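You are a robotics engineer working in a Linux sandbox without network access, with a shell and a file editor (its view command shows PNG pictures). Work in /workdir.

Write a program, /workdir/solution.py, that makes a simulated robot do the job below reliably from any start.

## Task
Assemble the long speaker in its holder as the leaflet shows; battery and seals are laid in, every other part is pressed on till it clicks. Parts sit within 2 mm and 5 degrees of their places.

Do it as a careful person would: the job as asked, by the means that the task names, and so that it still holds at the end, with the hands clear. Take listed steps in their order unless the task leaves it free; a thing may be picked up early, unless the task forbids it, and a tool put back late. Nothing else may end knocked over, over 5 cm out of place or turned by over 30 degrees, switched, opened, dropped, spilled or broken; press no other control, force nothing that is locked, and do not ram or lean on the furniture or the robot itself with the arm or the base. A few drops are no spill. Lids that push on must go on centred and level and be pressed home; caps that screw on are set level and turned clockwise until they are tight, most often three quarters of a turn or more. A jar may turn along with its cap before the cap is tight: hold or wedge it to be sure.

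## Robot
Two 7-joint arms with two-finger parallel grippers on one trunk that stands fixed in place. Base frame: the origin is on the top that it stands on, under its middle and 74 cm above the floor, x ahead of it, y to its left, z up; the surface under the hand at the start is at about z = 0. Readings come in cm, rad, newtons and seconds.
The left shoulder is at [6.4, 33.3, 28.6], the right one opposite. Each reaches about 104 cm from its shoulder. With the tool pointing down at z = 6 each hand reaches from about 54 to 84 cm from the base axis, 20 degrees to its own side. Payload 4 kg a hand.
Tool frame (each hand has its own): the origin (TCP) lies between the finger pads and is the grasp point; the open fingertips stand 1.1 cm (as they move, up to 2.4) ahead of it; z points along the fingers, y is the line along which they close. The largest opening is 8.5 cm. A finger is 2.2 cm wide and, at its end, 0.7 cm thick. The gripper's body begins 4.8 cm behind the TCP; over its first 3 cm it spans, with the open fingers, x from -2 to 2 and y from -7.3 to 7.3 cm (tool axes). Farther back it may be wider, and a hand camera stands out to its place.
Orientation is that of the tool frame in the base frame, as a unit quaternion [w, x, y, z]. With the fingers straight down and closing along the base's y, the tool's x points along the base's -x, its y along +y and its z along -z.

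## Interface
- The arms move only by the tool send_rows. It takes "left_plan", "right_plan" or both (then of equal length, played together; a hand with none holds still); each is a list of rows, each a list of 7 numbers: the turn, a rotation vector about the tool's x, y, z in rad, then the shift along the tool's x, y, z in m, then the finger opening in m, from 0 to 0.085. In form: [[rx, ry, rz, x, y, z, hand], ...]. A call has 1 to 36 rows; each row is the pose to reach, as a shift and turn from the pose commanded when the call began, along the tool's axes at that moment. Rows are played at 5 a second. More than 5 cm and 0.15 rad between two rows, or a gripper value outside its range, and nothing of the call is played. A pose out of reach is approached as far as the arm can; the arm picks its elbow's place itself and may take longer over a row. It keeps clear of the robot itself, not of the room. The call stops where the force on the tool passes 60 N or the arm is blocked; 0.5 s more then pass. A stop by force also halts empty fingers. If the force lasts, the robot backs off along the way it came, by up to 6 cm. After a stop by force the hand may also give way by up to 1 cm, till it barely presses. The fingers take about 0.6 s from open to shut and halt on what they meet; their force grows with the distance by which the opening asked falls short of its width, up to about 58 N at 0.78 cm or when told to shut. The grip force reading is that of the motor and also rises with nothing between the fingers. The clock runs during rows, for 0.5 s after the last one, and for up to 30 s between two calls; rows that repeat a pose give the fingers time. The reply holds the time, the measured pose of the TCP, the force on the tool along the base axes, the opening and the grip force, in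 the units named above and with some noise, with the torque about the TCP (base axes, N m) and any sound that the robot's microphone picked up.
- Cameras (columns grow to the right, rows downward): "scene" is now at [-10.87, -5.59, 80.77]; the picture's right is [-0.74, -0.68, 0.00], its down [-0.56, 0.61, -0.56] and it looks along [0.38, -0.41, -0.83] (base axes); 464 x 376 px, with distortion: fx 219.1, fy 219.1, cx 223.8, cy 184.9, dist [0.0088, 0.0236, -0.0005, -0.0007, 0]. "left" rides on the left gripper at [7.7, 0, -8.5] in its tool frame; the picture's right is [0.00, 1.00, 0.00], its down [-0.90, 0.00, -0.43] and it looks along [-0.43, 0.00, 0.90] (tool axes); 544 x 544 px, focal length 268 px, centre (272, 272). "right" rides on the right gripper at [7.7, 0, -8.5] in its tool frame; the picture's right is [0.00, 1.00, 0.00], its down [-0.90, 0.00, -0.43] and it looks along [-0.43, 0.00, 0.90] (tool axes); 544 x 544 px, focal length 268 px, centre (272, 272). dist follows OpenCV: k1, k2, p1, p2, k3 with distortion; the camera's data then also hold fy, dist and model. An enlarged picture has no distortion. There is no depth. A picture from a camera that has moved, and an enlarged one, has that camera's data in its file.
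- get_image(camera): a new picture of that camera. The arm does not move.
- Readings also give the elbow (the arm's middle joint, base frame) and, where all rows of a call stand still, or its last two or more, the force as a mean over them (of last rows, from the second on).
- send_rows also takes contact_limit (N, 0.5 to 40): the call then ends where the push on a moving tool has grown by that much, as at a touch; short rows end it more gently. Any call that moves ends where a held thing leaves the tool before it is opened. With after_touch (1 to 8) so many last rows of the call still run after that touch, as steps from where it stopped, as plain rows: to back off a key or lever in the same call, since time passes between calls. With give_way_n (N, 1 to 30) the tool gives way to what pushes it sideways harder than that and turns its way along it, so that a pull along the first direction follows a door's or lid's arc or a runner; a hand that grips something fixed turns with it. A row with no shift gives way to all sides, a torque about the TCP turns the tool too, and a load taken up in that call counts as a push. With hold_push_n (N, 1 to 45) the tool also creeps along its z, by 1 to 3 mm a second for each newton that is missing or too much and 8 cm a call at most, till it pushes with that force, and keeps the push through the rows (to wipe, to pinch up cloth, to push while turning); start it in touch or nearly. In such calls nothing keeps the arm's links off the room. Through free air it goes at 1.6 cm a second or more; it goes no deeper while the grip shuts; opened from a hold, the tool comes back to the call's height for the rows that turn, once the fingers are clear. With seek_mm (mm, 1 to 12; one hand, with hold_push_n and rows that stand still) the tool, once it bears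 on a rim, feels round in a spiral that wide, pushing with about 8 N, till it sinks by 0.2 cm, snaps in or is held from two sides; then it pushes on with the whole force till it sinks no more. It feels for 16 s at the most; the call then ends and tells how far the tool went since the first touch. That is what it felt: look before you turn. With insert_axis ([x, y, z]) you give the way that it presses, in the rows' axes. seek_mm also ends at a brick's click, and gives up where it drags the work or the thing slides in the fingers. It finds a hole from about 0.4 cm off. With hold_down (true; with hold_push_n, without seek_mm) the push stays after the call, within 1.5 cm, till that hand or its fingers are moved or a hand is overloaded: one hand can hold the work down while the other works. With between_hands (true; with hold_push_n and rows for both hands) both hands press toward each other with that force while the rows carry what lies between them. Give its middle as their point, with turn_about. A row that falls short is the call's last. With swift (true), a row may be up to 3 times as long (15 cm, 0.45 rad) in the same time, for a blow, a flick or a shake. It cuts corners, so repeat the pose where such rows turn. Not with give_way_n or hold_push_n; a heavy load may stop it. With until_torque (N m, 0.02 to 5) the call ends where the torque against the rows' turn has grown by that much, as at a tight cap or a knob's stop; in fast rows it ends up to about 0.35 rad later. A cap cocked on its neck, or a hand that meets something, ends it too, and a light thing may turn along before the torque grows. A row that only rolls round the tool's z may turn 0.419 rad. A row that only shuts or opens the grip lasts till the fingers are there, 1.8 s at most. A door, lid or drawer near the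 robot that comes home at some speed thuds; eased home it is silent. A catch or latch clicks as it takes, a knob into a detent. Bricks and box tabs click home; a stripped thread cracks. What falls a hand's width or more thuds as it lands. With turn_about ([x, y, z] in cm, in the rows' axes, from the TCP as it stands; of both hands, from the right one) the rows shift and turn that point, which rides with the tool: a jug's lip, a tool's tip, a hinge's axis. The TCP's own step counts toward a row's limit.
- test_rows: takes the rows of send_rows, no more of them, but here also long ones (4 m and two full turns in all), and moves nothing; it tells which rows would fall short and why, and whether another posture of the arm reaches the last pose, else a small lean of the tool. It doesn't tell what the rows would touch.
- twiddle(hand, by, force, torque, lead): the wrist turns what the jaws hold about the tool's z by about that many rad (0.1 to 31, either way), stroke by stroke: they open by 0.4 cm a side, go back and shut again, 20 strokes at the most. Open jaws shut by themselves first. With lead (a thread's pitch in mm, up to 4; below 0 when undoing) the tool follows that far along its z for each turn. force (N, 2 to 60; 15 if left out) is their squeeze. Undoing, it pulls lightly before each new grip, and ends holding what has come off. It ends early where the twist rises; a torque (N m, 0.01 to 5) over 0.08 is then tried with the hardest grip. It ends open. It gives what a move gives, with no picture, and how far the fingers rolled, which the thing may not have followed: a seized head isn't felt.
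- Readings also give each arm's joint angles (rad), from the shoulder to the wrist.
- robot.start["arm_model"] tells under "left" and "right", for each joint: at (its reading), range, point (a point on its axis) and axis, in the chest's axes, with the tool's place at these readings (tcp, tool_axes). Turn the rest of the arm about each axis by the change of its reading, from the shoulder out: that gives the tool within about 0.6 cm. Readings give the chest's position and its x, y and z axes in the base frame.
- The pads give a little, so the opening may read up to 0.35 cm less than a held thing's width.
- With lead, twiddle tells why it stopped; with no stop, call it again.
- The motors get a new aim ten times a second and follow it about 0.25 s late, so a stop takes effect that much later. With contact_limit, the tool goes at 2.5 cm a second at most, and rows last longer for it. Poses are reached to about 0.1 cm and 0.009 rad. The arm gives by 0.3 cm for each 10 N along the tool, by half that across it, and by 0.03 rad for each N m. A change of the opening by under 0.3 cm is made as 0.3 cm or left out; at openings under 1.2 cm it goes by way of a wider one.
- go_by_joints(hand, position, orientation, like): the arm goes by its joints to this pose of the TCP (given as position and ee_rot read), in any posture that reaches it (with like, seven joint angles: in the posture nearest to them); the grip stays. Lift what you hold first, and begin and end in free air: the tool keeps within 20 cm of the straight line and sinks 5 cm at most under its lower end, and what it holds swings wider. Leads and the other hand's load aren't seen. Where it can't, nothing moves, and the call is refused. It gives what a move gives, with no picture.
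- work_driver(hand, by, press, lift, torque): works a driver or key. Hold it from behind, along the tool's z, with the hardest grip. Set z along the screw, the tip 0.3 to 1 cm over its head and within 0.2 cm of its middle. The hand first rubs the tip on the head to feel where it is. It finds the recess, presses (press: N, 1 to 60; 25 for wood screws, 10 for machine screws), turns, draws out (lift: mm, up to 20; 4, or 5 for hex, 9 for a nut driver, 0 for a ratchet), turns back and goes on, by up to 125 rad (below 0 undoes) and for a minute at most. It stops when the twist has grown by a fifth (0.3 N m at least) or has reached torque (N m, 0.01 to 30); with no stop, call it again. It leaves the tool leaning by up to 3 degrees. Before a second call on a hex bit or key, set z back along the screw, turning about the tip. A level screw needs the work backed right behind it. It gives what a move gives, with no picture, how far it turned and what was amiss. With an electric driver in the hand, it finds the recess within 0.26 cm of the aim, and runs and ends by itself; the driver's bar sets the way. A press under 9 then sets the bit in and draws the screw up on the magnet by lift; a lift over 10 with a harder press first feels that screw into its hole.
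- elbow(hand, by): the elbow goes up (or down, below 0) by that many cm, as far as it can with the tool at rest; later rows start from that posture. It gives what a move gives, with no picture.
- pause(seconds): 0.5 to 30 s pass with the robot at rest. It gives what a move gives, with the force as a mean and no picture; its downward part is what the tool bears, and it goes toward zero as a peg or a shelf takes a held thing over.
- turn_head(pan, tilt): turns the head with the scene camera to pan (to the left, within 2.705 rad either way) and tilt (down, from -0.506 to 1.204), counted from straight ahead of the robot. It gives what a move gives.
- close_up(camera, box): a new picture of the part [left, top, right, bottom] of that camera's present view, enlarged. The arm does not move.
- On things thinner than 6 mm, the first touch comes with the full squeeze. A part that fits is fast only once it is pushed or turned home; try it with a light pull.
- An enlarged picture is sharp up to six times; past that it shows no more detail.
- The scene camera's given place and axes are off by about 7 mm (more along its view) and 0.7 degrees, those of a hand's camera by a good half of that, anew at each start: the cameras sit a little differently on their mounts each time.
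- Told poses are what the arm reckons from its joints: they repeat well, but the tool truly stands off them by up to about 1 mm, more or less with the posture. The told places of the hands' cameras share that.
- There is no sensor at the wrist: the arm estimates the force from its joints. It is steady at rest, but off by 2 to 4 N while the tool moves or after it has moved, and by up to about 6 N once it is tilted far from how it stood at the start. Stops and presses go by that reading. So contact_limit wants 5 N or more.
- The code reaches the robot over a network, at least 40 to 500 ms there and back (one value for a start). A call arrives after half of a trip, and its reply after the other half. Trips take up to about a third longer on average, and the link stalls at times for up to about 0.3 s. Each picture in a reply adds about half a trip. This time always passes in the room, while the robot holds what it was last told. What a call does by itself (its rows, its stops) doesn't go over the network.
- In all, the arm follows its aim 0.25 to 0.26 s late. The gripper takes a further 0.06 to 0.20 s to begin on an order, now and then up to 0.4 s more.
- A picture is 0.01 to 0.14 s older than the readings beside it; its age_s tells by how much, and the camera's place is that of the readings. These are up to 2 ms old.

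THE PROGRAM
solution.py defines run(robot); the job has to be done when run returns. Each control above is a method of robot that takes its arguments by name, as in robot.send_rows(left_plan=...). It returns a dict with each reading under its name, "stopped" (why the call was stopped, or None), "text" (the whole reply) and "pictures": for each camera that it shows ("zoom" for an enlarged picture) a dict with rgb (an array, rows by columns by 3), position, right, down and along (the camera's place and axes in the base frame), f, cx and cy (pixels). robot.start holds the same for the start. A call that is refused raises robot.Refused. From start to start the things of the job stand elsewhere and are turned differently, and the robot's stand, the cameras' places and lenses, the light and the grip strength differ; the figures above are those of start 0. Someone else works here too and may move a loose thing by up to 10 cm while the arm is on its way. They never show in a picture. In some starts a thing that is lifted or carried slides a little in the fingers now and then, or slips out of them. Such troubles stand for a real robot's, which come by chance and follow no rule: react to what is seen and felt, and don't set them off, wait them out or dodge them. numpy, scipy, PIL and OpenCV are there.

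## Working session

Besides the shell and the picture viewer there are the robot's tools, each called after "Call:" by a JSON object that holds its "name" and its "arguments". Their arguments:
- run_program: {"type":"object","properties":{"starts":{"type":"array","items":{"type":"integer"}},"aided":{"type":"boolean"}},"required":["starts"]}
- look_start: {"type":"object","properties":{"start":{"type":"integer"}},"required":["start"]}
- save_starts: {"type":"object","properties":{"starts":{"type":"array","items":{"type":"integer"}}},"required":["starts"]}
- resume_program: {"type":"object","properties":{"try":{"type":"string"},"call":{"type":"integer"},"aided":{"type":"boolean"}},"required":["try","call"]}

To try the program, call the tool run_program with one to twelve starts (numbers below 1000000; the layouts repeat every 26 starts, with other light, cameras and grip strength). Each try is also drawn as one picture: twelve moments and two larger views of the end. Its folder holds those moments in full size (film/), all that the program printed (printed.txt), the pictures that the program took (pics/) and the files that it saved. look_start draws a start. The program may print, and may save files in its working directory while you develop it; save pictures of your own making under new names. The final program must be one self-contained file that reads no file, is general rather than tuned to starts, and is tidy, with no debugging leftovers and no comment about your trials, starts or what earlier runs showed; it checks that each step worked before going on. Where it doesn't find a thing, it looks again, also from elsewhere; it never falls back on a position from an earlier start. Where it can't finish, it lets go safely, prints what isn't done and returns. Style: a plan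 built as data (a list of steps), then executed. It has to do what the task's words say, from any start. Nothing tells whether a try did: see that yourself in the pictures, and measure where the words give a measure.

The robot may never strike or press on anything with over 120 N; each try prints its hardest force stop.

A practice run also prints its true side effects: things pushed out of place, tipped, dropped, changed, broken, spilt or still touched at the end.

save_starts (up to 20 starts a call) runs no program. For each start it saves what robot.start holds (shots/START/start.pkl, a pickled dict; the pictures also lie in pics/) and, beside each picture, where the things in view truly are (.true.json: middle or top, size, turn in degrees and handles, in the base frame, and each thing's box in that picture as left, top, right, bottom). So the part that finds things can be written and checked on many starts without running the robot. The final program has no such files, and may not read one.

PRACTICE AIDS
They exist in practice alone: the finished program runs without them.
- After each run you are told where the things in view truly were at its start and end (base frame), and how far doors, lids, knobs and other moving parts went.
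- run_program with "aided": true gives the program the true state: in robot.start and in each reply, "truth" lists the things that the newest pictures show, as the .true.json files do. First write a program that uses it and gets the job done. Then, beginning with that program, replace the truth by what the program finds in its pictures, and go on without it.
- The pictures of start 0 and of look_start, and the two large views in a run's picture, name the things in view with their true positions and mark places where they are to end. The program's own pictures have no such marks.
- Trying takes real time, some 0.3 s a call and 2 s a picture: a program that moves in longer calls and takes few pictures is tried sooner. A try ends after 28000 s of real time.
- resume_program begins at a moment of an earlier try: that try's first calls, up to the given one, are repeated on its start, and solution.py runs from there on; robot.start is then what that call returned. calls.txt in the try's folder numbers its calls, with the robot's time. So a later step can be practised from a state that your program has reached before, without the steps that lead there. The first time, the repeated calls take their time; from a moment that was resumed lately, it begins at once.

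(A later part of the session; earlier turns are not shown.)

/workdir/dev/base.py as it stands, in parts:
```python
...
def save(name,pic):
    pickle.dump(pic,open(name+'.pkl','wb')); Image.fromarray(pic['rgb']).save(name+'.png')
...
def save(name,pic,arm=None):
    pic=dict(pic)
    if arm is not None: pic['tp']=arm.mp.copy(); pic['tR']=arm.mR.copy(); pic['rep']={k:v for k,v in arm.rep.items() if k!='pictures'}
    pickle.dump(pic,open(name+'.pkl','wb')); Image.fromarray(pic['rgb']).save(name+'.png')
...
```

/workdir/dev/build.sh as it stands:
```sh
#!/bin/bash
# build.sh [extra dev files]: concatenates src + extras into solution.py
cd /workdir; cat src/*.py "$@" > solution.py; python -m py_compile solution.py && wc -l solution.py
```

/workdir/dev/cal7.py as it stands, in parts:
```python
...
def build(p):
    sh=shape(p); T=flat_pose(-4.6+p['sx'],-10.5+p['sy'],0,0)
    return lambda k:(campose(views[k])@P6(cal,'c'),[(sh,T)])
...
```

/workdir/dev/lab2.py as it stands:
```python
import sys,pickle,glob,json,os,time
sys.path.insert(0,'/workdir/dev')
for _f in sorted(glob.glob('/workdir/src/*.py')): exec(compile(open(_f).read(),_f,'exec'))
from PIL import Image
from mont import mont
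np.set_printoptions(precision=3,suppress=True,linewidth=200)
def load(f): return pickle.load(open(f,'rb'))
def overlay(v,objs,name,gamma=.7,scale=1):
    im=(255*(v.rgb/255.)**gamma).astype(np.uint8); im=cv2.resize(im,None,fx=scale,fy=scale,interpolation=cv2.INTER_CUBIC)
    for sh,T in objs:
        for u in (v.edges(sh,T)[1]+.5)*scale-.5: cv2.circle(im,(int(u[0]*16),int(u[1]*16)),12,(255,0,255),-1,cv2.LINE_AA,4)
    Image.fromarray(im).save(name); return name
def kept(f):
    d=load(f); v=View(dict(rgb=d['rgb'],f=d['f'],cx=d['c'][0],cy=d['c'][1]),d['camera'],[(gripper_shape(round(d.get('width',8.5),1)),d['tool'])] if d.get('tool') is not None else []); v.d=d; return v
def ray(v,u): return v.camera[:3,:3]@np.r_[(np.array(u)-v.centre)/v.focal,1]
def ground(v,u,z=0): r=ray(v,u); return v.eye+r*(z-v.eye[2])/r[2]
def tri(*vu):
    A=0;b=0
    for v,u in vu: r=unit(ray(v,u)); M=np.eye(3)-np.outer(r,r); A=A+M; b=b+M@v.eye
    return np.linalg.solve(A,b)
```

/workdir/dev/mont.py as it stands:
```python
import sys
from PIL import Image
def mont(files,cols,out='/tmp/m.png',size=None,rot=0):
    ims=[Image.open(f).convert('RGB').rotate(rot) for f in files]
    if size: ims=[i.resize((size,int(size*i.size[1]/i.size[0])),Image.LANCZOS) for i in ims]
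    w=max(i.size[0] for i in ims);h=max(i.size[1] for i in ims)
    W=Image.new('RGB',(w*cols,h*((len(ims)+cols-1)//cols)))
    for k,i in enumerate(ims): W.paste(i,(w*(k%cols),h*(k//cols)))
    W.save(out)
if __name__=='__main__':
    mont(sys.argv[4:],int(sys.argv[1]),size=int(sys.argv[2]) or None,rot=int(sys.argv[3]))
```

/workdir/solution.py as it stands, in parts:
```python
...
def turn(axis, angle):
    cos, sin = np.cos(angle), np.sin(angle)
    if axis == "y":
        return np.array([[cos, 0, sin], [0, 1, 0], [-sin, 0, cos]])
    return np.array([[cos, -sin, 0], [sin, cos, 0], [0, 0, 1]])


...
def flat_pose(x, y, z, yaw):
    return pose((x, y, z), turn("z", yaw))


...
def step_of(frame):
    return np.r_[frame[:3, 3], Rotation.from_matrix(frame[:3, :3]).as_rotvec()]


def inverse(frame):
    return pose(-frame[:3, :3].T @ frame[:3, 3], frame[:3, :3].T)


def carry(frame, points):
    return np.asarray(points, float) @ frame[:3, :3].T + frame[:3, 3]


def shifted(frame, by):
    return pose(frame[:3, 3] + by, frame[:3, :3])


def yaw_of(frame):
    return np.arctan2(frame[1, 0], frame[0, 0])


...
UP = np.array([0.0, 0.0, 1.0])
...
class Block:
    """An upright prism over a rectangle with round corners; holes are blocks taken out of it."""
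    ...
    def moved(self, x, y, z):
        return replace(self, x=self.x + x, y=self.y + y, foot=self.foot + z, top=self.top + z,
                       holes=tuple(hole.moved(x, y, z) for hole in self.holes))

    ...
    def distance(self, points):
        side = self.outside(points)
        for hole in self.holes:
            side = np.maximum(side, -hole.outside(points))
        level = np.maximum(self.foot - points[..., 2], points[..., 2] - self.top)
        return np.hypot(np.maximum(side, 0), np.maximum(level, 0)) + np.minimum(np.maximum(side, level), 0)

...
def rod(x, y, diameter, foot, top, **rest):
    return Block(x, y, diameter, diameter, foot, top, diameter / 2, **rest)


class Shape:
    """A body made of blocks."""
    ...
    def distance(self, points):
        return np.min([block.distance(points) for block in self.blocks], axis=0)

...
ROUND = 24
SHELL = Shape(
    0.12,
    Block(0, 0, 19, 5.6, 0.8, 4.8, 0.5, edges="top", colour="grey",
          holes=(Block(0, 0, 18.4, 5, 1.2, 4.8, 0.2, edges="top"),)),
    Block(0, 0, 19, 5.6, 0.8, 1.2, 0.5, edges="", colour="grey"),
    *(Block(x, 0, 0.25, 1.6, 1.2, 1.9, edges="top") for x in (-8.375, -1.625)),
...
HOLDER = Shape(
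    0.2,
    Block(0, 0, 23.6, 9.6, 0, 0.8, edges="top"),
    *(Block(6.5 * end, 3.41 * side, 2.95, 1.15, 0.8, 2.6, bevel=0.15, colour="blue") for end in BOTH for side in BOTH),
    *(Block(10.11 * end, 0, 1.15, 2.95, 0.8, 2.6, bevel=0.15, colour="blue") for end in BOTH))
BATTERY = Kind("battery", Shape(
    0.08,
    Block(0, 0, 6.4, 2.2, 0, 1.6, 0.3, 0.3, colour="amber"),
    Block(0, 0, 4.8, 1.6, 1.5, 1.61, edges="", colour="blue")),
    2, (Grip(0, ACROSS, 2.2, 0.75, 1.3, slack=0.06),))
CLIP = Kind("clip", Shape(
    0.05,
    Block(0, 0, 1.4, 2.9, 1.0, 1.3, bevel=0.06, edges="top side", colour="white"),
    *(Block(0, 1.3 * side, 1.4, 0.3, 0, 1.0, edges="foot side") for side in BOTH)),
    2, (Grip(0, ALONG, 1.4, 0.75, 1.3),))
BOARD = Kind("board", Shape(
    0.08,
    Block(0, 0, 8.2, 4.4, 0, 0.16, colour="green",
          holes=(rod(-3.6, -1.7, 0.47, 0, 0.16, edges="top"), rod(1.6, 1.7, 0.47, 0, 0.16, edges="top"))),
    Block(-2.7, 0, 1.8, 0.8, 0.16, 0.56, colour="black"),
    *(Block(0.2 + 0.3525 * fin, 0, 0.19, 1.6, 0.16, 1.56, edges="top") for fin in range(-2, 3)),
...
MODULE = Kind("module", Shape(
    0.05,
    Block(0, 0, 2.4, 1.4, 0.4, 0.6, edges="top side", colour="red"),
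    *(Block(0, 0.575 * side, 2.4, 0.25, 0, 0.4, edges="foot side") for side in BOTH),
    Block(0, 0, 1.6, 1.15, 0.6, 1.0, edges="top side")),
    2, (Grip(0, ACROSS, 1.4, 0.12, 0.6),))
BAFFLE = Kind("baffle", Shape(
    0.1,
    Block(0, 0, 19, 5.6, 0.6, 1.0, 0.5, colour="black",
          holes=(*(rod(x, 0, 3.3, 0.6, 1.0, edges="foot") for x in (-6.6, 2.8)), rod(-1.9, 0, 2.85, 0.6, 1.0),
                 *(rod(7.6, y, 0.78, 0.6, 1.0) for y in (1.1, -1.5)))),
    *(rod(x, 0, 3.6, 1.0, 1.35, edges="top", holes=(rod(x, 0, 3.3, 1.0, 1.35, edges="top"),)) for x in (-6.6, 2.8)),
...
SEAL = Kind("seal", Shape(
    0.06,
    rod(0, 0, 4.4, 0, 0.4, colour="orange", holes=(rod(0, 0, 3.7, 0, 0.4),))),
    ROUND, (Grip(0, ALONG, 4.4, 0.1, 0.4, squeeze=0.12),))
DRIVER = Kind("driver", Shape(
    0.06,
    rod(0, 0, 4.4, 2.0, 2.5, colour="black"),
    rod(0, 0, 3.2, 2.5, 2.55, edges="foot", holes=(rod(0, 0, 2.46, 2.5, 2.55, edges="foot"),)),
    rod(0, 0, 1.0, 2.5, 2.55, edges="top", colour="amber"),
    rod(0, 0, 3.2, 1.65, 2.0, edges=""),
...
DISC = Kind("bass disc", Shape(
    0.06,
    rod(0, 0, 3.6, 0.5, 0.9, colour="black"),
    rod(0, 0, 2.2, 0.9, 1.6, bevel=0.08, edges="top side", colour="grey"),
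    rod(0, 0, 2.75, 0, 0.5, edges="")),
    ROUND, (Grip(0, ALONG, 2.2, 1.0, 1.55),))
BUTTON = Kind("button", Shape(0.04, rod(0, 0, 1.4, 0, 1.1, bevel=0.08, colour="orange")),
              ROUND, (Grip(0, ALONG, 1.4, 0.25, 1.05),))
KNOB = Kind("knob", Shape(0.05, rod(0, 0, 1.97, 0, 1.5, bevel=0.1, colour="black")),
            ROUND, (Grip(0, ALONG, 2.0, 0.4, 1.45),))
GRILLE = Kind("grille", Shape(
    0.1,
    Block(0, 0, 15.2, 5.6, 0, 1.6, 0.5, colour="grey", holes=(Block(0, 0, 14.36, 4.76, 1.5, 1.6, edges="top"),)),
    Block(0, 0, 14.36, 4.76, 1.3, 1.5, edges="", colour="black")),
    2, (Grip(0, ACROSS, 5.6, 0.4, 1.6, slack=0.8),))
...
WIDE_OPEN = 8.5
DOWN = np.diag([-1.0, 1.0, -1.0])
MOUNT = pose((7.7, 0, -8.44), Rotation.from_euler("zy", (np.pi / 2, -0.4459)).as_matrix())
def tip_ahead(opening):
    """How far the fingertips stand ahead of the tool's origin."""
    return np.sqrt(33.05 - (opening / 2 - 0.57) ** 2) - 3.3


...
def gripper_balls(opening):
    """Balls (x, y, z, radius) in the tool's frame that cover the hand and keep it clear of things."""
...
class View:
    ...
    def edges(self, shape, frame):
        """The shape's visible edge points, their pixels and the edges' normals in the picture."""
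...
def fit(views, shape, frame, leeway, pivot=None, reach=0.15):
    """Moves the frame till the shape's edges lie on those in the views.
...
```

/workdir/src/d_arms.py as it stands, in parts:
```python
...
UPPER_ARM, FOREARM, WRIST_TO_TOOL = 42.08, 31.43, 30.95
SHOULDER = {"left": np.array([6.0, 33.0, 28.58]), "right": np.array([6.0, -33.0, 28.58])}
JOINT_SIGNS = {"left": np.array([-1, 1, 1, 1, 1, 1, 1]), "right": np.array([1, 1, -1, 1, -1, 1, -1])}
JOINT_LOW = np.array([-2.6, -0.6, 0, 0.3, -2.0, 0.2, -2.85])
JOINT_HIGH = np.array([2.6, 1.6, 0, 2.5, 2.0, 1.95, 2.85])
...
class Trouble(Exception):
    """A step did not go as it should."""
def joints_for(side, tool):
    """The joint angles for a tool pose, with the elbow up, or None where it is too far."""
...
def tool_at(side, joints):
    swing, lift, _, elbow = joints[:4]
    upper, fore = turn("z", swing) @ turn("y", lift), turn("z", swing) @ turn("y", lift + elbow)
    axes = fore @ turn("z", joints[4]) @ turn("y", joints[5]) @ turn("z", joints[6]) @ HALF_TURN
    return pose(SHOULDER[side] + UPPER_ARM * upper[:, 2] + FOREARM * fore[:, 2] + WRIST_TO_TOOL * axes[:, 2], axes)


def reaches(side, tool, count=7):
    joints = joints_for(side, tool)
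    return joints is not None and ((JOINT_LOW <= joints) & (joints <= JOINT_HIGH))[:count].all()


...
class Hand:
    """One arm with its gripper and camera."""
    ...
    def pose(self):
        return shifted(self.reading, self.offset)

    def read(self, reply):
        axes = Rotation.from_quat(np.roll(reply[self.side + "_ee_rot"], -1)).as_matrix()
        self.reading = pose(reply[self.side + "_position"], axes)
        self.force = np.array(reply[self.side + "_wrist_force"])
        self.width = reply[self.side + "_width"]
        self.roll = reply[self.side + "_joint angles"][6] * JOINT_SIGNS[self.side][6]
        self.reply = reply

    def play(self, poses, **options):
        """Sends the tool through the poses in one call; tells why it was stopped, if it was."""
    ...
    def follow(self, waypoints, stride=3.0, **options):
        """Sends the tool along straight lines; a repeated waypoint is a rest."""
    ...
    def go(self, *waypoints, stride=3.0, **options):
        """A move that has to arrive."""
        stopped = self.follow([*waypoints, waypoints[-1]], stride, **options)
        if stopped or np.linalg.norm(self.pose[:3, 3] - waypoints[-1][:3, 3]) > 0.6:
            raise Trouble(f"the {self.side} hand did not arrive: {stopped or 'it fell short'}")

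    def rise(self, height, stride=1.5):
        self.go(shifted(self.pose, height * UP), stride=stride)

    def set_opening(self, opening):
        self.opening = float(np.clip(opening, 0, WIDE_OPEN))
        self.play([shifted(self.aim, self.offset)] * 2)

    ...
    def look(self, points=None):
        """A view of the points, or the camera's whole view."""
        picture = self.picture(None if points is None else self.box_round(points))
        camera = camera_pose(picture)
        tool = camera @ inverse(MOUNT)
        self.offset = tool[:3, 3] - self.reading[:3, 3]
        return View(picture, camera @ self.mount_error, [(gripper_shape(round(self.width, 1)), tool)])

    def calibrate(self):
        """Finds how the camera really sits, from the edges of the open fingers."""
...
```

View /tmp/m.png

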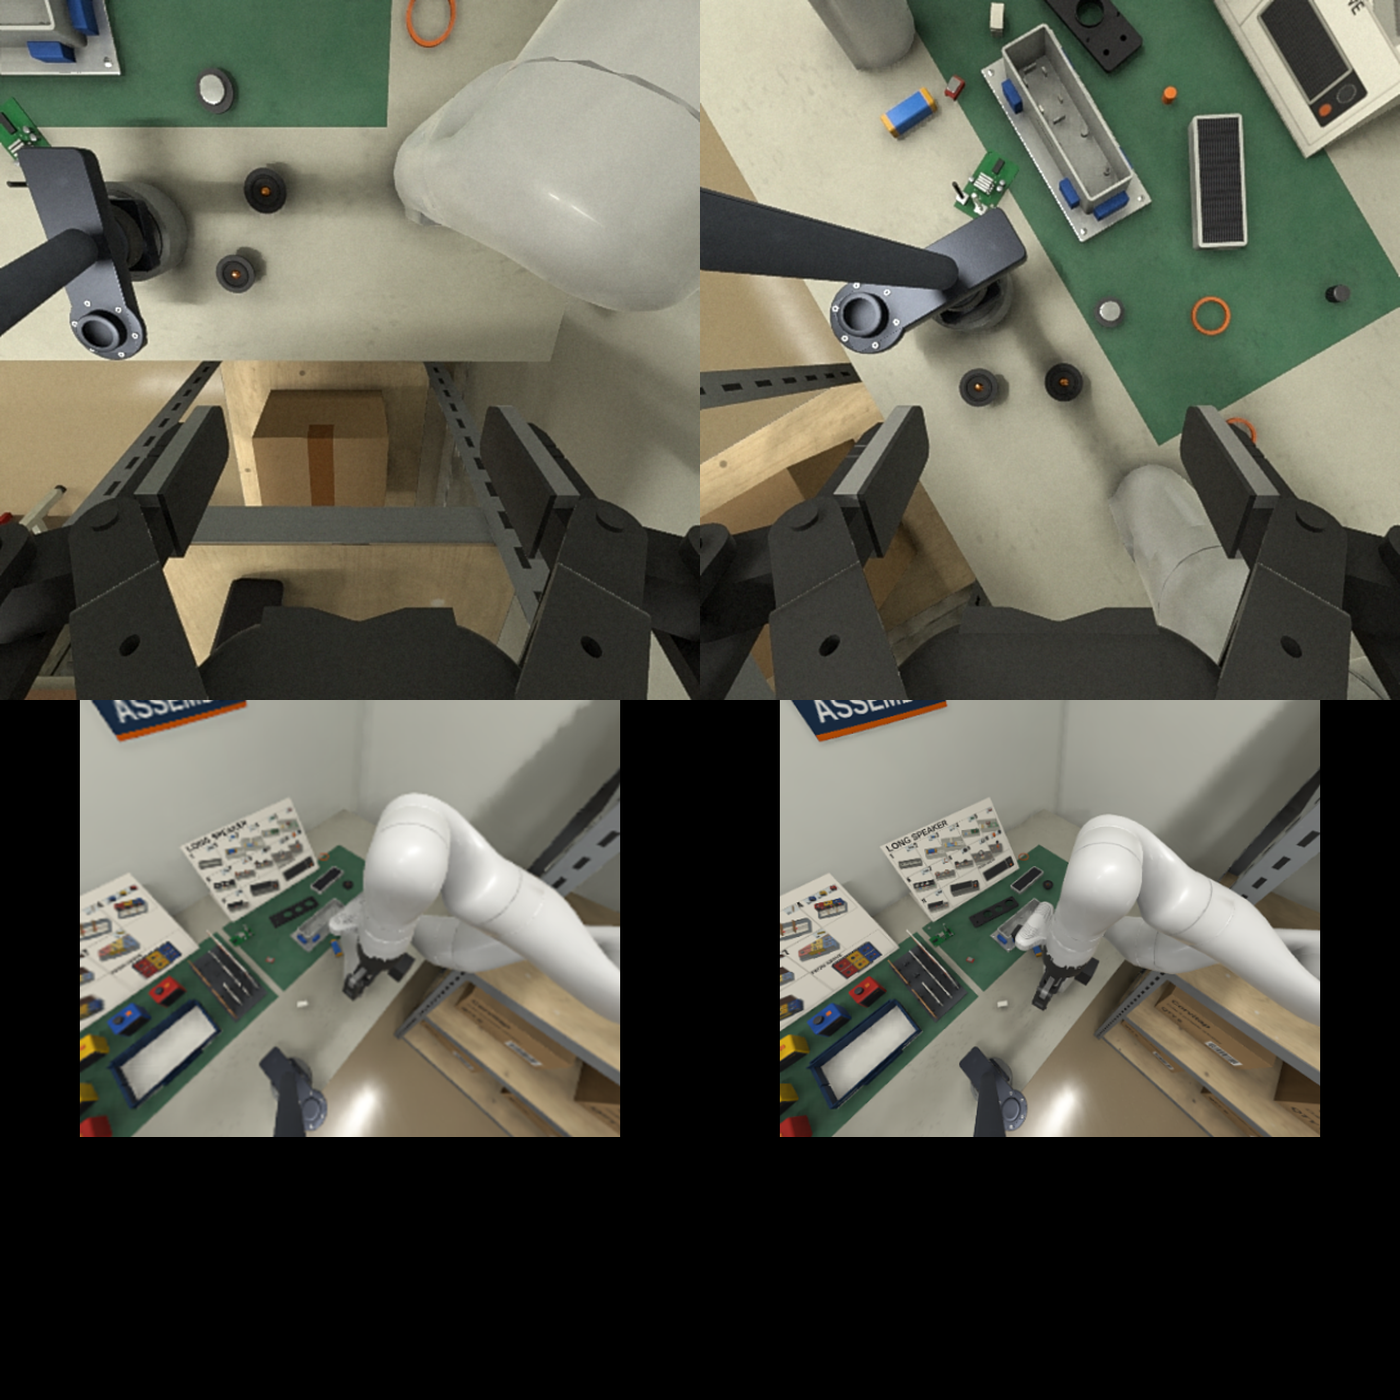

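```bash
cd /workdir
python - <<'E'
s=open('src/d_arms.py').read()
s=s.replace('''def reaches(side''','''def arm_balls(side, joints):
    """Balls that cover the upper arm and the forearm."""
    swing = turn("z", joints[0])
    elbow = SHOULDER[side] + UPPER_ARM * swing @ turn("y", joints[1])[:, 2]
    wrist = elbow + FOREARM * swing @ turn("y", joints[1] + joints[3])[:, 2]
    centres = np.vstack([np.linspace(SHOULDER[side], elbow, 6)[2:], np.linspace(elbow, wrist, 5)[1:]])
    return np.c_[centres, np.full(len(centres), 6.0)]


def reaches(side''')
s=s.replace('''    def rise(self''','''    def swing_to(self, goal):
        """Goes by the joints, which also puts the elbow up; tells whether that was possible."""
        orientation = np.roll(Rotation.from_matrix(goal[:3, :3]).as_quat(), 1)
        like = joints_for(self.side, goal) * JOINT_SIGNS[self.side]
        try:
            self.read(self.robot.go_by_joints(hand=self.side, position=goal[:3, 3].tolist(),
                                              orientation=orientation.tolist(), like=like.tolist()))
        except self.robot.Refused:
            return False
        arrived = not self.reply["stopped"] and np.linalg.norm(self.reading[:3, 3] - goal[:3, 3]) < 0.3
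        self.aim = pose(goal[:3, 3], self.reading[:3, :3]) if arrived else self.reading
        return arrived

    def rise(self''')
s=s.replace('''        self.roll = reply[self.side + "_joint angles"][6] * JOINT_SIGNS[self.side][6]
''','''        self.joints = reply[self.side + "_joint angles"] * JOINT_SIGNS[self.side]
''')
s=s.replace("JOINT_LOW = np.array([-2.6, -0.6,","JOINT_LOW = np.array([-2.6, -0.25,")
open('src/d_arms.py','w').write(s)
E
cat > src/e_room.py <<'E'


# ---------------------------------------------------------------- keeping clear of things

ARM_FEET = Shape(5.0, *(rod(x, y, 10.4, 0, 35) for x, y, _ in SHOULDER.values()))
HEAD_POST = Shape(5.0, rod(0, 0, 10.8, 0, 8), Block(-2, 0, 19.4, 6.4, 6.5, 11.5), Block(-1.5, 0, 7, 4, 11, 35),
                  Block(-6, 0, 10, 4, 35, 65), Block(-10, 0, 22, 22, 65, 95))
# The walls, the shelf and the neighbouring job, in the holder's frame.
SURROUNDINGS = Shape(50.0, Block(81.5, 0, 40, 200, 0, 200), Block(0, 64.5, 300, 40, 0, 200), Block(58, -77, 80, 80, 0, 200),
                     Block(-39.7, 7.5, 20, 28, 0, 5), Block(-31.2, 7.5, 1.5, 21, 0, 14.8), Block(-85, 10, 80, 40, 0, 12),
                     Block(-80, 34, 90, 22, 0, 33))
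LEAFLET = Shape(0.6, Block(0, 0, 42, 32.8, -0.6, 0, edges="top"))
LEAFLET_SLANT = np.arctan2(26.5, 19.3)


def leaflet_frame(foot):
    """The leaflet's pose from that of the middle of its lower edge."""
    slant = Rotation.from_euler("x", LEAFLET_SLANT).as_matrix()
    return foot @ pose(slant @ (0, 16.4, 0), slant)


def clearance(balls, things):
    """The least distance from the balls (x, y, z, radius) to any of the (shape, frame) pairs, up to 3 cm."""
    least = 3.0
    for shape, frame in things:
        centres = carry(inverse(frame), balls[:, :3])
        near = np.maximum(shape.low - centres, centres - shape.high).max(1) < balls[:, 3] + least
        if near.any():
            least = min(least, (shape.distance(centres[near]) - balls[near, 3]).min())
    return least


def placed(frame, balls):
    return np.c_[carry(frame, balls[:, :3]), balls[:, 3]]


def room_for(side, tool, balls, things):
    """The clearance of the hand's balls and of its arm at a tool pose."""
    return clearance(np.vstack([placed(tool, balls), arm_balls(side, joints_for(side, tool))]), things)


def balls_of(shape):
    """Points all over a shape's bounding box, as balls."""
    axes = [np.linspace(low, high, int((high - low) / 1.5) + 2) for low, high in zip(shape.low, shape.high)]
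    points = np.stack(np.meshgrid(*axes), axis=-1).reshape(-1, 3)
    return np.c_[points, np.zeros(len(points))]


def at_height(tool, height):
    return shifted(tool, (height - tool[2, 3]) * UP)


def route(hand, goal, balls, things, floor):
    """Tool poses from over the hand to over the goal, each as low as is safe."""
    start, end = joints_for(hand.side, hand.pose), joints_for(hand.side, goal)
    start[6] += 2 * np.pi * round((hand.joints[6] - start[6]) / (2 * np.pi))
    way = [tool_at(hand.side, start + (end - start) * share) for share in np.linspace(0, 1, 120)]
    strides = [np.abs(step_of(inverse(a) @ b) / (2, 2, 2, 0.1, 0.1, 0.1)).max() for a, b in zip(way, way[1:])]
    lengths = np.cumsum([0] + strides)
    way = [way[k] for k in np.searchsorted(lengths, np.linspace(0, lengths[-1], int(lengths[-1]) + 2)).clip(0, 119)]
    heights = []
    for tool in way:
        hang = tool[2, 3] - (carry(tool, balls[:, :3])[:, 2] - balls[:, 3]).min()
        for height in np.arange(max(floor + hang, min(hand.pose[2, 3], goal[2, 3]) - 8), 55, 0.7):
            there = at_height(tool, height)
            if reaches(hand.side, there, 6) and room_for(hand.side, there, balls, things) > 1.0:
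                break
        else:
            raise Trouble(f"there is no way for the {hand.side} hand")
        heights.append(height)
    return [at_height(tool, max(heights[max(k - 2, 0):k + 3])) for k, tool in enumerate(way)]


# ---------------------------------------------------------------- choosing how to hold a part

LEANS = np.radians([0, 5, -5, 10, -10, 15, -15, 20, -20, 25, -25, 30, 35, 40])
HOVER = 4.5


@dataclass(frozen=True)
class Hold:
    """One way to hold a part: the hand, the grip, the camera's side and the lean about the closing line."""
    side: str
    grip: Grip
    flip: bool
    lean: float

    @property
    def tool(self):
        """The tool's pose in the part's frame."""
        return tool_on(self.grip, self.flip, self.lean)

    @property
    def cost(self):
        return (self.lean / (0.2 if self.lean > 0 else 0.15)) ** 2


@cache
def tool_on(grip, flip, lean):
    axes = turn("z", grip.direction + (np.pi / 2 if flip else -np.pi / 2)) @ DOWN @ turn("y", lean)
    x, back = np.meshgrid(np.linspace(-1.1, 1.1, 45), np.linspace(0, 2, 41))
    pad = np.c_[x.ravel(), np.zeros(x.size), tip_ahead(grip.width) - back.ravel()] @ axes.T
    height = grip.low - pad[:, 2].min()
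    patch = pad[pad[:, 2] + height <= grip.high].mean(0)
    return pose((grip.x - patch[0], -patch[1], height), axes)


def holds_of(kind):
    flips = (False, True) if kind.turns == 1 else (False,)
    return [Hold(side, grip, flip, lean) for lean in LEANS for side in SHOULDER for grip in kind.grips for flip in flips]


def twins(kind, frame):
    """The frames in which the part looks as it does in this one."""
    return [frame @ flat_pose(0, 0, 0, 2 * np.pi * k / kind.turns) for k in range(kind.turns)]


def strain(side, tool, opening, things, needed):
    """How awkward it is to bring the tool straight down to a pose; infinite where it cannot be done."""
    path = [shifted(tool, height * UP) for height in (0, HOVER + 2, 1.2, 3)]
    if not all(reaches(side, there) for there in path[:2]):
        return np.inf
    balls, room = gripper_balls(round(opening, 2)), 3.0
    for there in path:
        room = min(room, room_for(side, there, balls, things))
        if room < needed or (placed(there, balls) @ (0, 0, 1, -1)).min() < 0:
            return np.inf
    joints = joints_for(side, tool)
    return 2 * max(needed + 0.5 - room, 0) + 0.5 * max(abs(joints[6]) - 2, 0) + 2 * max(0.7 - joints[3], 0)


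def best_twin(hold, frames, opening, things, needed):
    """The strain and the frame of the handiest of a part's twin frames."""
    costs = [strain(hold.side, frame @ hold.tool, opening, things, needed) for frame in frames]
    return min(costs), frames[int(np.argmin(costs))]
E
cat > src/g_job.py <<'E'


# ---------------------------------------------------------------- the job

@dataclass(frozen=True)
class Step:
    """A part and its seat (x, y, z of its underside) in the shell's frame."""
    name: str
    kind: Kind
    seat: tuple


PLAN = [
    Step("battery", BATTERY, (-5.0, 0, 1.2)),
    Step("battery clip", CLIP, (-3.6, 0, 1.9)),
    Step("board", BOARD, (4.8, 0, 1.8)),
    Step("module", MODULE, (2.1, 0, 1.96)),
    Step("baffle", BAFFLE, (0, 0, 4.2)),
    Step("first seal", SEAL, (-6.6, 0, 5.2)),
    Step("second seal", SEAL, (2.8, 0, 5.2)),
    Step("first driver", DRIVER, (-6.6, 0, 3.6)),
    Step("second driver", DRIVER, (2.8, 0, 3.6)),
    Step("bass disc", DISC, (-1.9, 0, 4.7)),
    Step("button", BUTTON, (7.6, -1.5, 5.25)),
    Step("knob", KNOB, (7.6, 1.1, 5.25)),
    Step("grille", GRILLE, (-1.9, 0, 5.2)),
]


@cache
def assembly(steps):
    """The shell with the parts of these steps in their seats."""
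    return Shape(0.1, *SHELL.blocks, *(block.moved(*step.seat) for step in steps for block in step.kind.shape.blocks))


@dataclass(eq=False)
class Part:
    kind: Kind
    frame: np.ndarray


ON_TABLE = np.array([0.3, 0.3, 0.03, 0.003, 0.003, 0.1])


class Job:
    def __init__(self, robot):
        self.robot = robot
        self.hands = {side: Hand(robot, side) for side in SHOULDER}
        self.working = None
        self.base = None
        self.furniture = [(ARM_FEET, np.eye(4)), (HEAD_POST, np.eye(4))]
        self.loose, self.done = [], ()

    def things(self, without=None):
        built = [] if self.base is None else [(assembly(self.done), self.base), (HOLDER, self.base)]
        return self.furniture + built + [(part.kind.shape, part.frame) for part in self.loose if part is not without]

    # -- moving about

    def travel(self, hand, goal, part=None, held=None):
        """Takes the hand to the goal: an empty one by the joints, a full one along a low line."""
        balls = gripper_balls(round(hand.width, 1))
        if part is not None:
            balls = np.vstack([balls, placed(held, balls_of(part.kind.shape))])
        tallest = max([other.kind.shape.high[2] for other in self.loose if other is not part], default=1.0)
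        way = route(hand, goal, balls, self.things(part), tallest + 0.8 if self.loose or self.done else 26)
        if part is None and np.abs(joints_for(hand.side, goal) - hand.joints).max() > 0.35:
            height = max(tool[2, 3] for tool in way) + 3
            ends = [at_height(tool, max(tool[2, 3], height)) for tool in (hand.pose, goal)]
            if all(reaches(hand.side, end, 6) for end in ends):
                if ends[0][2, 3] > hand.pose[2, 3]:
                    hand.go(ends[0])
                if hand.swing_to(ends[1]):
                    return hand.go(goal)
                way = route(hand, goal, balls, self.things(part), tallest + 0.8)
        hand.go(way[0], *way, way[-1], goal)

    def park(self, hand):
        """Folds the arm up, turned away from the other one as far as the room allows."""
        outward = np.sign(SHOULDER[hand.side][1])
        for swing in outward * np.arange(1.3, -0.3, -0.15):
            tool = pose(SHOULDER[hand.side] + turn("z", swing) @ (27, 0, 10), turn("z", swing + np.pi) @ DOWN)
            if room_for(hand.side, tool, gripper_balls(WIDE_OPEN), self.things()) >= 3:
                return self.travel(hand, tool)

    def use(self, side):
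        """The hand of that side, with the other one out of its way."""
        hand = self.hands[side]
        if self.working is not hand:
            self.park(self.hands["left" if side == "right" else "right"])
            self.working = hand
        if hand.mount_error is None:
            hand.calibrate()
        return hand

    # -- choosing holds

    def pick_strain(self, hold, part):
        return best_twin(hold, twins(part.kind, part.frame), hold.grip.width + 1.0, self.things(part), 0.2)

    def seat_strain(self, hold, step):
        frames = twins(step.kind, self.base @ pose(step.seat))
        return best_twin(hold, frames, hold.grip.width + hold.grip.slack, self.things(), -0.03)

    def choose(self, step):
        """The handiest part for the step, and how to hold it from the table into its seat."""
        best = (np.inf, None, None)
        for hold in holds_of(step.kind):
            cost = hold.cost + (0 if self.working is self.hands[hold.side] else 0.5)
            if cost < best[0]:
                cost += self.seat_strain(hold, step)[0]
            for part in self.loose:
                if part.kind is step.kind and cost < best[0]:
                    best = min(best, (cost + self.pick_strain(hold, part)[0], part, hold), key=lambda way: way[0])
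        return best

    # -- handling

    def take(self, part, hold):
        """Picks the part up; gives its pose in the tool's frame."""
        hand, shape, grip = self.use(hold.side), part.kind.shape, hold.grip
        part.frame = self.pick_strain(hold, part)[1]
        hand.opening = min(grip.width + 2.5, WIDE_OPEN)
        self.travel(hand, shifted(part.frame @ hold.tool, HOVER * UP))
        view = hand.look(carry(part.frame, shape.corners * 1.3))
        found = fit([view], shape, part.frame, ON_TABLE * (1, 1, 1, 1, 1, part.kind.turns != ROUND), reach=0.3)
        note("on table", view, shape, part.frame, found)
        part.frame = flat_pose(*found.frame[:2, 3], 0, yaw_of(found.frame))
        tool = part.frame @ hold.tool
        hand.opening = grip.width + 1.0
        hand.go(shifted(tool, (shape.high[2] - grip.low + 0.5) * UP))
        hand.go(tool, stride=0.4, contact_limit=10)
        hand.set_opening(grip.width - grip.squeeze)
        view = hand.look(carry(part.frame, shape.corners * 1.2))
        found = fit([view], shape, part.frame, (0.1, 0.1, 0.025, 0.005, 0.005, 0.02 * (part.kind.turns != ROUND)))
        note("gripped", view, shape, part.frame, found, hand)
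        return inverse(hand.pose) @ found.frame

    def aim_at_seat(self, hand, step, hold, part, held):
        """Brings the held part over its seat; gives the tool pose that seats it, and the part's pose in the hand."""
        shape, seat = part.kind.shape, inverse(self.base) @ self.seat_strain(hold, step)[1]
        built = assembly(self.done)
        height = max(built.high[2] - step.seat[2], 0) + 1.2
        self.travel(hand, shifted(self.base @ seat, height * UP) @ inverse(held), part, held)
        view = hand.look(carry(hand.pose @ held, shape.corners * 1.2))
        leeway = (0.04, 0.02, 0.03, 0.004, 0.02, 0.005)
        found = fit([view], shape, hand.pose @ held, leeway, hand.pose @ pose((0, 0, tip_ahead(hold.grip.width) - 0.3)))
        note("in hand", view, shape, hand.pose @ held, found, hand)
        held = inverse(hand.pose) @ found.frame
        view = hand.look(carry(self.base, SHELL.corners))
        view.hiders.append((shape, found.frame))
        shell = fit([view], built, self.base, (0.1, 0.1, 0.04, 0.002, 0.002, 0.004), self.base @ pose(step.seat))
        note("shell", view, built, self.base, shell)
        return shell.frame @ seat @ inverse(held), held
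E
cat > dev/dbg.py <<'E'

import pickle, time, os
from PIL import Image
np.set_printoptions(precision=3,suppress=True,linewidth=200)
COUNT=[0]
def keep(name,view,**kw):
    pickle.dump(dict(rgb=view.rgb,camera=view.camera,f=view.focal,c=view.centre+.5,tool=view.hiders[0][1] if view.hiders else None,**kw),open(name+'.pkl','wb'))
def note(tag,view,shape,before,found,hand=None):
    COUNT[0]+=1; name=f"{COUNT[0]:03d}_{tag.replace(' ','_')}"
    print(' ',name,'match %.2f'%found.match,step_of(inverse(before)@found.frame),'' if hand is None else f"w {hand.width} F {hand.reply[hand.side+'_grip_force']} t {hand.reply['clock']}")
    im=(255*(view.rgb/255.)**.7).astype(np.uint8)
    for u in view.edges(shape,found.frame)[1]: cv2.circle(im,(int(u[0]*16),int(u[1]*16)),10,(255,0,255),-1,cv2.LINE_AA,4)
    Image.fromarray(im).save(name+'.jpg',quality=88)
    keep(name,view,before=before,frame=found.frame,width=-1 if not view.hiders else round(2*(view.hiders[0][0].blocks[0].y-.35),1))
NAMES={'battery pack':BATTERY,'white battery clip':CLIP,'circuit board':BOARD,'red wireless module':MODULE,'black baffle':BAFFLE,'orange seal':SEAL,'bar driver':DRIVER,'silver bass disc':DISC,'orange power button':BUTTON,'ribbed volume knob':KNOB,'long grille':GRILLE}
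def extra(hand):
    return ' | '.join(l for l in hand.reply['text'].split('\n') if not l.startswith(('left_','right_','chest','head pan','clock','right joints','left joints')))
E
cat > dev/x1.py <<'E'

def survey_pose(eye,yaw,tilt):
    R=turn('z',yaw)@DOWN@turn('y',tilt)
    return pose(np.array(eye)-R@MOUNT[:3,3],R)
def cheat(job):
    robot=job.robot; h=job.use('right')
    job.travel(h,survey_pose((46,-25,52),np.pi,0))
    T=list(robot.start['truth'])+robot.get_image(camera='right')['truth']+robot.get_image(camera='scene')['truth']
    seen={}
    for t in T: seen[(t['name'],round(t['centre'][0]/3),round(t['centre'][1]/3))]=t
    for t in seen.values():
        fr=flat_pose(*t['centre'][:2],0,np.radians(t['yaw']))
        if t['name'] in NAMES: job.loose.append(Part(NAMES[t['name']],fr))
        if t['name']=='long grey shell': job.base=fr
        if t['name']=='leaflet': job.furniture.append((LEAFLET,leaflet_frame(fr@pose((0,-9.65,0)))))
    job.furniture.append((SURROUNDINGS,job.base)); print(len(job.loose),'parts',len(job.furniture))
def run(robot):
    job=Job(robot); cheat(job); t0=time.time()
    h=job.hands['right']
    for lean in (0,.35,-.35):
        g=pose((job.base[0,3]+12,job.base[1,3]+12,6),turn('z',np.pi)@DOWN@turn('y',lean))
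        spots=[shifted(g,(x,y,0)) for x in (0,4,-4) for y in (0,4,-4,-8,-12,-16,-20,-24,-28)]
        g=[s for s in spots if reaches('right',at_height(s,2)) and clearance(placed(at_height(s,2.3),gripper_balls(2.)),job.things())>1][0]
        h.opening=2.; job.travel(h,g); h.go(at_height(g,3.4)); h.follow([at_height(g,1.5)],.2,contact_limit=5); h.look(carry(h.pose,[(0,0,2)]))
        c=carry(h.pose,[(x,0,tip_ahead(2.)) for x in (-1.1,1.1)])
        print('touch lean',lean,'corner z',c[:,2],'offset',h.offset,h.force); h.rise(3)
    for step in PLAN[:5]:
        t=time.time(); cost,part,hold=job.choose(step); print('==',step.name,round(cost,2),hold,round(time.time()-t,1))
        if part is None: break
        held=job.take(part,hold); h=job.working
        h.rise(1.5)
        goal,held=job.aim_at_seat(h,step,hold,part,held)
        print('  correction',(goal[:3,3]-h.pose[:3,3]),step_of(inverse(h.pose)@goal)[3:],h.joints)
        h.go(at_height(goal,h.pose[2,3]),stride=1)
        h.follow([shifted(goal,-.3*UP)],.3,contact_limit=6)
        def st(tag): print('  ',tag,h.pose[:3,3]-goal[:3,3],h.force,h.width,h.reply['clock'],extra(h)[:260])
        st('touch')
        if step is PLAN[0]:
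            h.set_opening(2.27); st('open')
        else:
            ax=h.pose[:3,:3].T@(-UP)
            h.play([shifted(h.aim,h.offset)]*3,hold_push_n=45,seek_mm=2,insert_axis=ax.tolist()); st('seek')
            h.set_opening(hold.grip.width+hold.grip.slack); st('open')
        h.follow([shifted(h.pose,4*UP)],.5); st('up')
        job.loose.remove(part); job.done+=(step,)
        h.opening=8.5; h.rise(1)
        v=h.look(carry(job.base,SHELL.corners)); f=fit([v],assembly(job.done),job.base,(.1,.1,.04,.002,.002,.004)); note('after',v,assembly(job.done),job.base,f)
        seat=f.frame@pose(step.seat); v.hiders.append((assembly(job.done[:-1]),f.frame)); note('seated',v,step.kind.shape,seat,fit([v],step.kind.shape,seat,(.1,.1,.1,.02,.02,.03)))
        print('  real',round(time.time()-t0))
E
dev/build.sh dev/dbg.py dev/x1.py
```

```text
982 solution.py
```

Call:
{"name": "run_program", "arguments": {"starts": [21], "aided": true}}

```text
start 21: the program crashed; ended at 26 s after 11 calls; force stops 0; side effects: none; picture: runs/013_start21/film.png
truly, at the start (base frame, cm): battery pack middle [18.8, 30.6, 0.8], turned 143.0 degrees; orange seal middle [21.9, -9.6, 0.2], turned -11.0 degrees; orange seal middle [12.2, -14.3, 0.2], turned 107.0 degrees; white battery clip middle [36.9, 0.8, 0.7], turned 82.0 degrees; circuit board middle [28.8, 31.4, 2.2], turned -52.0 degrees; red wireless module middle [8.7, 26.3, 0.5], turned 16.0 degrees; black baffle middle [28.4, 14.9, 0.9], turned -87.0 degrees; bar driver middle [6.5, 13.4, 1.3], turned 98.0 degrees; bar driver middle [39.9, -30.9, 1.3], turned 178.0 degrees; silver bass disc middle [41.1, -20.8, 0.8], turned 168.0 degrees; ribbed volume knob middle [27.9, -2.6, 0.8], turned 130.0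 degrees; long grille middle [21.2, -26.5, 0.8], turned -14.0 degrees; leaflet middle [50.4, 15.4, 13.3], turned -88.0 degrees; header card middle [26.5, 41.2, 7.4], turned -180.0 degrees; long divider middle [26.5, 44.4, 2.1], turned -180.0 degrees; short divider middle [33.6, 50.8, 2.1], turned -180.0 degrees
truly, at the end (base frame, cm): battery pack middle [18.8, 30.6, 0.8], turned 143.0 degrees; orange seal middle [21.9, -9.6, 0.2], turned -11.0 degrees; orange seal middle [12.2, -14.3, 0.2], turned 107.0 degrees; white battery clip middle [36.9, 0.8, 0.7], turned 82.0 degrees; circuit board middle [28.8, 31.4, 2.2], turned -52.0 degrees; red wireless module middle [8.7, 26.3, 0.5], turned 16.0 degrees; black baffle middle [28.4, 14.9, 0.9], turned -87.0 degrees; bar driver middle [6.5, 13.4, 1.3], turned 98.0 degrees; bar driver middle [39.9, -30.9, 1.3], turned 178.0 degrees; silver bass disc middle [41.1, -20.8, 0.8], turned 168.0 degrees; ribbed volume knob middle [27.9, -2.6, 0.8], turned 130.0 degrees; orange power button middle [12.5, -5.8, 0.6], turned 56.0 degrees; long grille middle [21.2, -26.5, 0.8], turned -14.0 degrees; short divider middle [19.4, 50.8, 2.1], turned -180.0 degrees; header card middle [26.5, 41.2, 7.4], turned -180.0 degrees; blue display tray middle [20.2, 67.0, 2.1], turned -90.0 degrees
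13 parts 4
Traceback (most recent call last):
  File "solution.py", line 954, in run
    g=pose((job.base[0,3]+12,job.base[1,3]+12,6),turn('z',np.pi)@DOWN@turn('y',lean))
            ~~~~~~~~^^^^^
TypeError: 'NoneType' object is not subscriptable
```

```bash
cd /workdir && python - <<'E'
s=open('dev/x1.py').read()
s=s.replace("if t['name']=='long grey shell': job.base=fr","if t['name']=='header card': job.base=flat_pose(t['centre'][0]-7.5,t['centre'][1]-31.2,0,-np.pi/2)")
open('dev/x1.py','w').write(s)
E
dev/build.sh dev/dbg.py dev/x1.py
```

```text
982 solution.py
```

Call:
{"name": "run_program", "arguments": {"starts": [21], "aided": true}}

```text
start 21: the program ran to its end; ended at 98 s after 50 calls; force stops 0; side effects: bar battery is still touched; bar shell is still touched; picture: runs/014_start21/film.png
truly, at the start (base frame, cm): battery pack middle [18.8, 30.6, 0.8], turned 143.0 degrees; orange seal middle [21.9, -9.6, 0.2], turned -11.0 degrees; orange seal middle [12.2, -14.3, 0.2], turned 107.0 degrees; white battery clip middle [36.9, 0.8, 0.7], turned 82.0 degrees; circuit board middle [28.8, 31.4, 2.2], turned -52.0 degrees; red wireless module middle [8.7, 26.3, 0.5], turned 16.0 degrees; black baffle middle [28.4, 14.9, 0.9], turned -87.0 degrees; bar driver middle [6.5, 13.4, 1.3], turned 98.0 degrees; bar driver middle [39.9, -30.9, 1.3], turned 178.0 degrees; silver bass disc middle [41.1, -20.8, 0.8], turned 168.0 degrees; ribbed volume knob middle [27.9, -2.6, 0.8], turned 130.0 degrees; long grille middle [21.2, -26.5, 0.8], turned -14.0 degrees; leaflet middle [50.4, 15.4, 13.3], turned -88.0 degrees; header card middle [26.5, 41.2, 7.4], turned -180.0 degrees; long divider middle [26.5, 44.4, 2.1], turned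 -180.0 degrees; short divider middle [33.6, 50.8, 2.1], turned -180.0 degrees
truly, at the end (base frame, cm): battery pack middle [19.0, 14.9, 7.0], turned -90.0 degrees; orange seal middle [21.9, -9.6, 0.2], turned -11.0 degrees; orange seal middle [12.2, -14.3, 0.2], turned 107.0 degrees; white battery clip middle [36.9, 0.8, 0.7], turned 82.0 degrees; circuit board middle [28.8, 31.4, 2.2], turned -52.0 degrees; red wireless module middle [8.7, 26.3, 0.5], turned 16.0 degrees; black baffle middle [28.4, 14.9, 0.9], turned -87.0 degrees; bar driver middle [6.5, 13.4, 1.3], turned 98.0 degrees; bar driver middle [39.9, -30.9, 1.3], turned 178.0 degrees; silver bass disc middle [41.1, -20.8, 0.8], turned 168.0 degrees; ribbed volume knob middle [27.9, -2.6, 0.8], turned 130.0 degrees; long grille middle [21.2, -26.5, 0.8], turned -14.0 degrees; long grey shell middle [19.0, 10.0, 7.7], turned -90.0 degrees; header card middle [26.5, 41.2, 7.4], turned -180.0 degrees; leaflet middle [50.4, 15.4, 13.3], turned -88.0 degrees; long divider middle [26.5, 44.4, 2.1], turned -180.0 degrees
13 parts 4
touch lean 0 corner z [-0.032 -0.032] offset [ 0.06  -0.011  0.001] [ 0.  -0.7  1.7]
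touch lean 0.35 corner z [-0.056  0.702] offset [ 0.068  0.01  -0.014] [ 0.8 -0.5  2.8]
touch lean -0.35 corner z [0.764 0.011] offset [0.038 0.004 0.013] [ 0.4 -2.2  1. ]
== battery 0.87 Hold(side='right', grip=Grip(x=0, direction=1.5707963267948966, width=2.2, low=0.75, high=1.3, slack=0.06, squeeze=0.9), flip=False, lean=np.float64(0.0)) 0.1
  001_on_table match 0.75 [-0.181  0.024  0.037  0.001 -0.001  0.001] 
  002_gripped match 0.77 [-0.024  0.019  0.015  0.002 -0.001 -0.   ] w 2.21 F 51.2 t 75.3
  003_in_hand match 0.74 [-0.024 -0.     0.01  -0.001  0.014 -0.001] w 2.21 F 51.2 t 84.8
  004_shell match 0.74 [ 0.14   0.089 -0.022 -0.    -0.002  0.001] 
  correction [ 0.095 -0.099 -4.884] [ 0.    -0.013  0.001] [ 0.969  0.763  0.553  1.609 -0.473  0.911  0.119]
   touch [ 0.025 -0.001  0.104] [ 1.2 -0.9  1.9] 2.21 92.0 stopped in row 18 (right hand): the force on the tool changed by as much as was asked; the commanded pose now lies on the row's line, as far along as the tool got
   open [ 0.005 -0.001  0.104] [ 0.6 -0.7  1.3] 2.37 93.2 
   up [-0.005 -0.031  4.104] [ 1.   0.1 -1.5] 2.37 95.8 
  005_after match 0.19 [ 0.134  0.028  0.006  0.    -0.     0.002] 
  006_seated match 0.13 [ 0.033  0.049 -0.014 -0.     0.001 -0.009] 
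  real 48
== battery clip inf None 0.1
```

```bash
cd /workdir && python dev/mont.py 3 500 0 runs/014_start21/00[1-6]*.jpg
```

```text
(no output)
```

View /tmp/m.png

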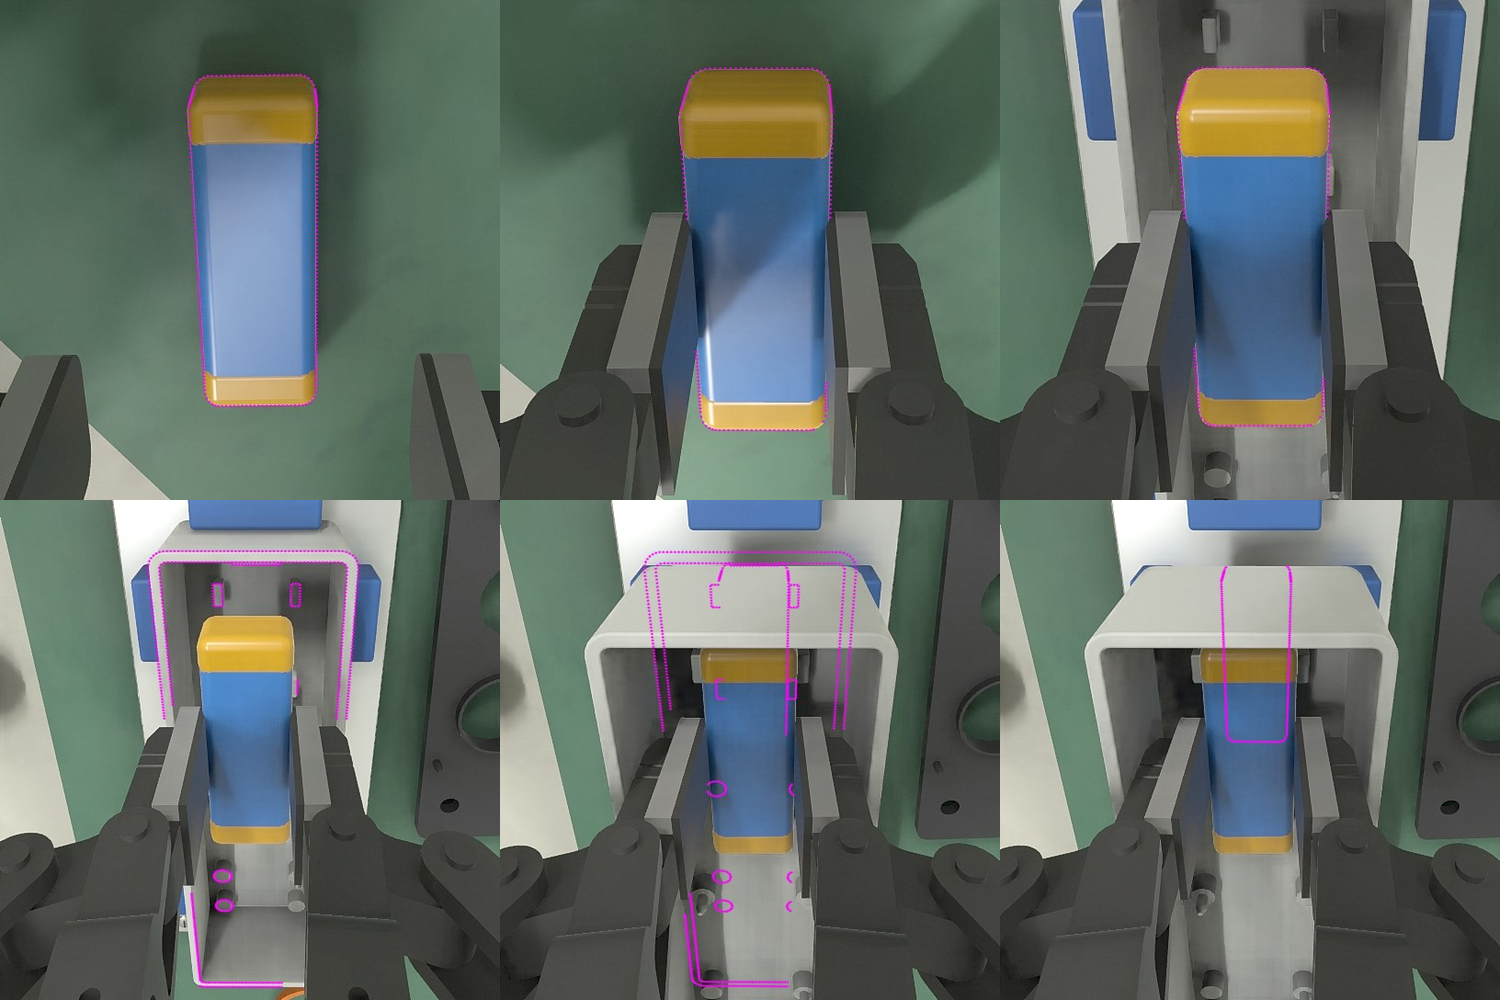

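```bash
cd /workdir && tail -9 runs/014_start21/calls.txt; cat > dev/x2.py <<'E'

def run(robot):
    h=Hand(robot,'right')
    for seq in ([1.3,2.0,2.1,2.15,2.19],[1.3,2.15,2.2,2.22,2.25],[1.3,2.19],[1.3,2.21],[1.3,2.23],[1.3,2.3,2.25,2.2],[1.3,2.6,2.28],[1.3,2.6,2.22],[1.3,2.6,2.2],[1.3,2.6,2.15],[1.9,2.25],[1.3,3.2,2.28]):
        out=[]
        for w in seq:
            h.set_opening(w); out.append((w,h.width,h.reply['right_grip_force']))
        print(out,extra(h))
E
dev/build.sh dev/dbg.py dev/x2.py
```

```text
42 84.8 s send_rows
43 85.2 s close_up
44 85.7 s close_up
45 87.2 s send_rows
46 92.0 s send_rows
47 93.2 s send_rows
48 95.8 s send_rows
49 97.2 s send_rows
50 97.5 s close_up
941 solution.py
```

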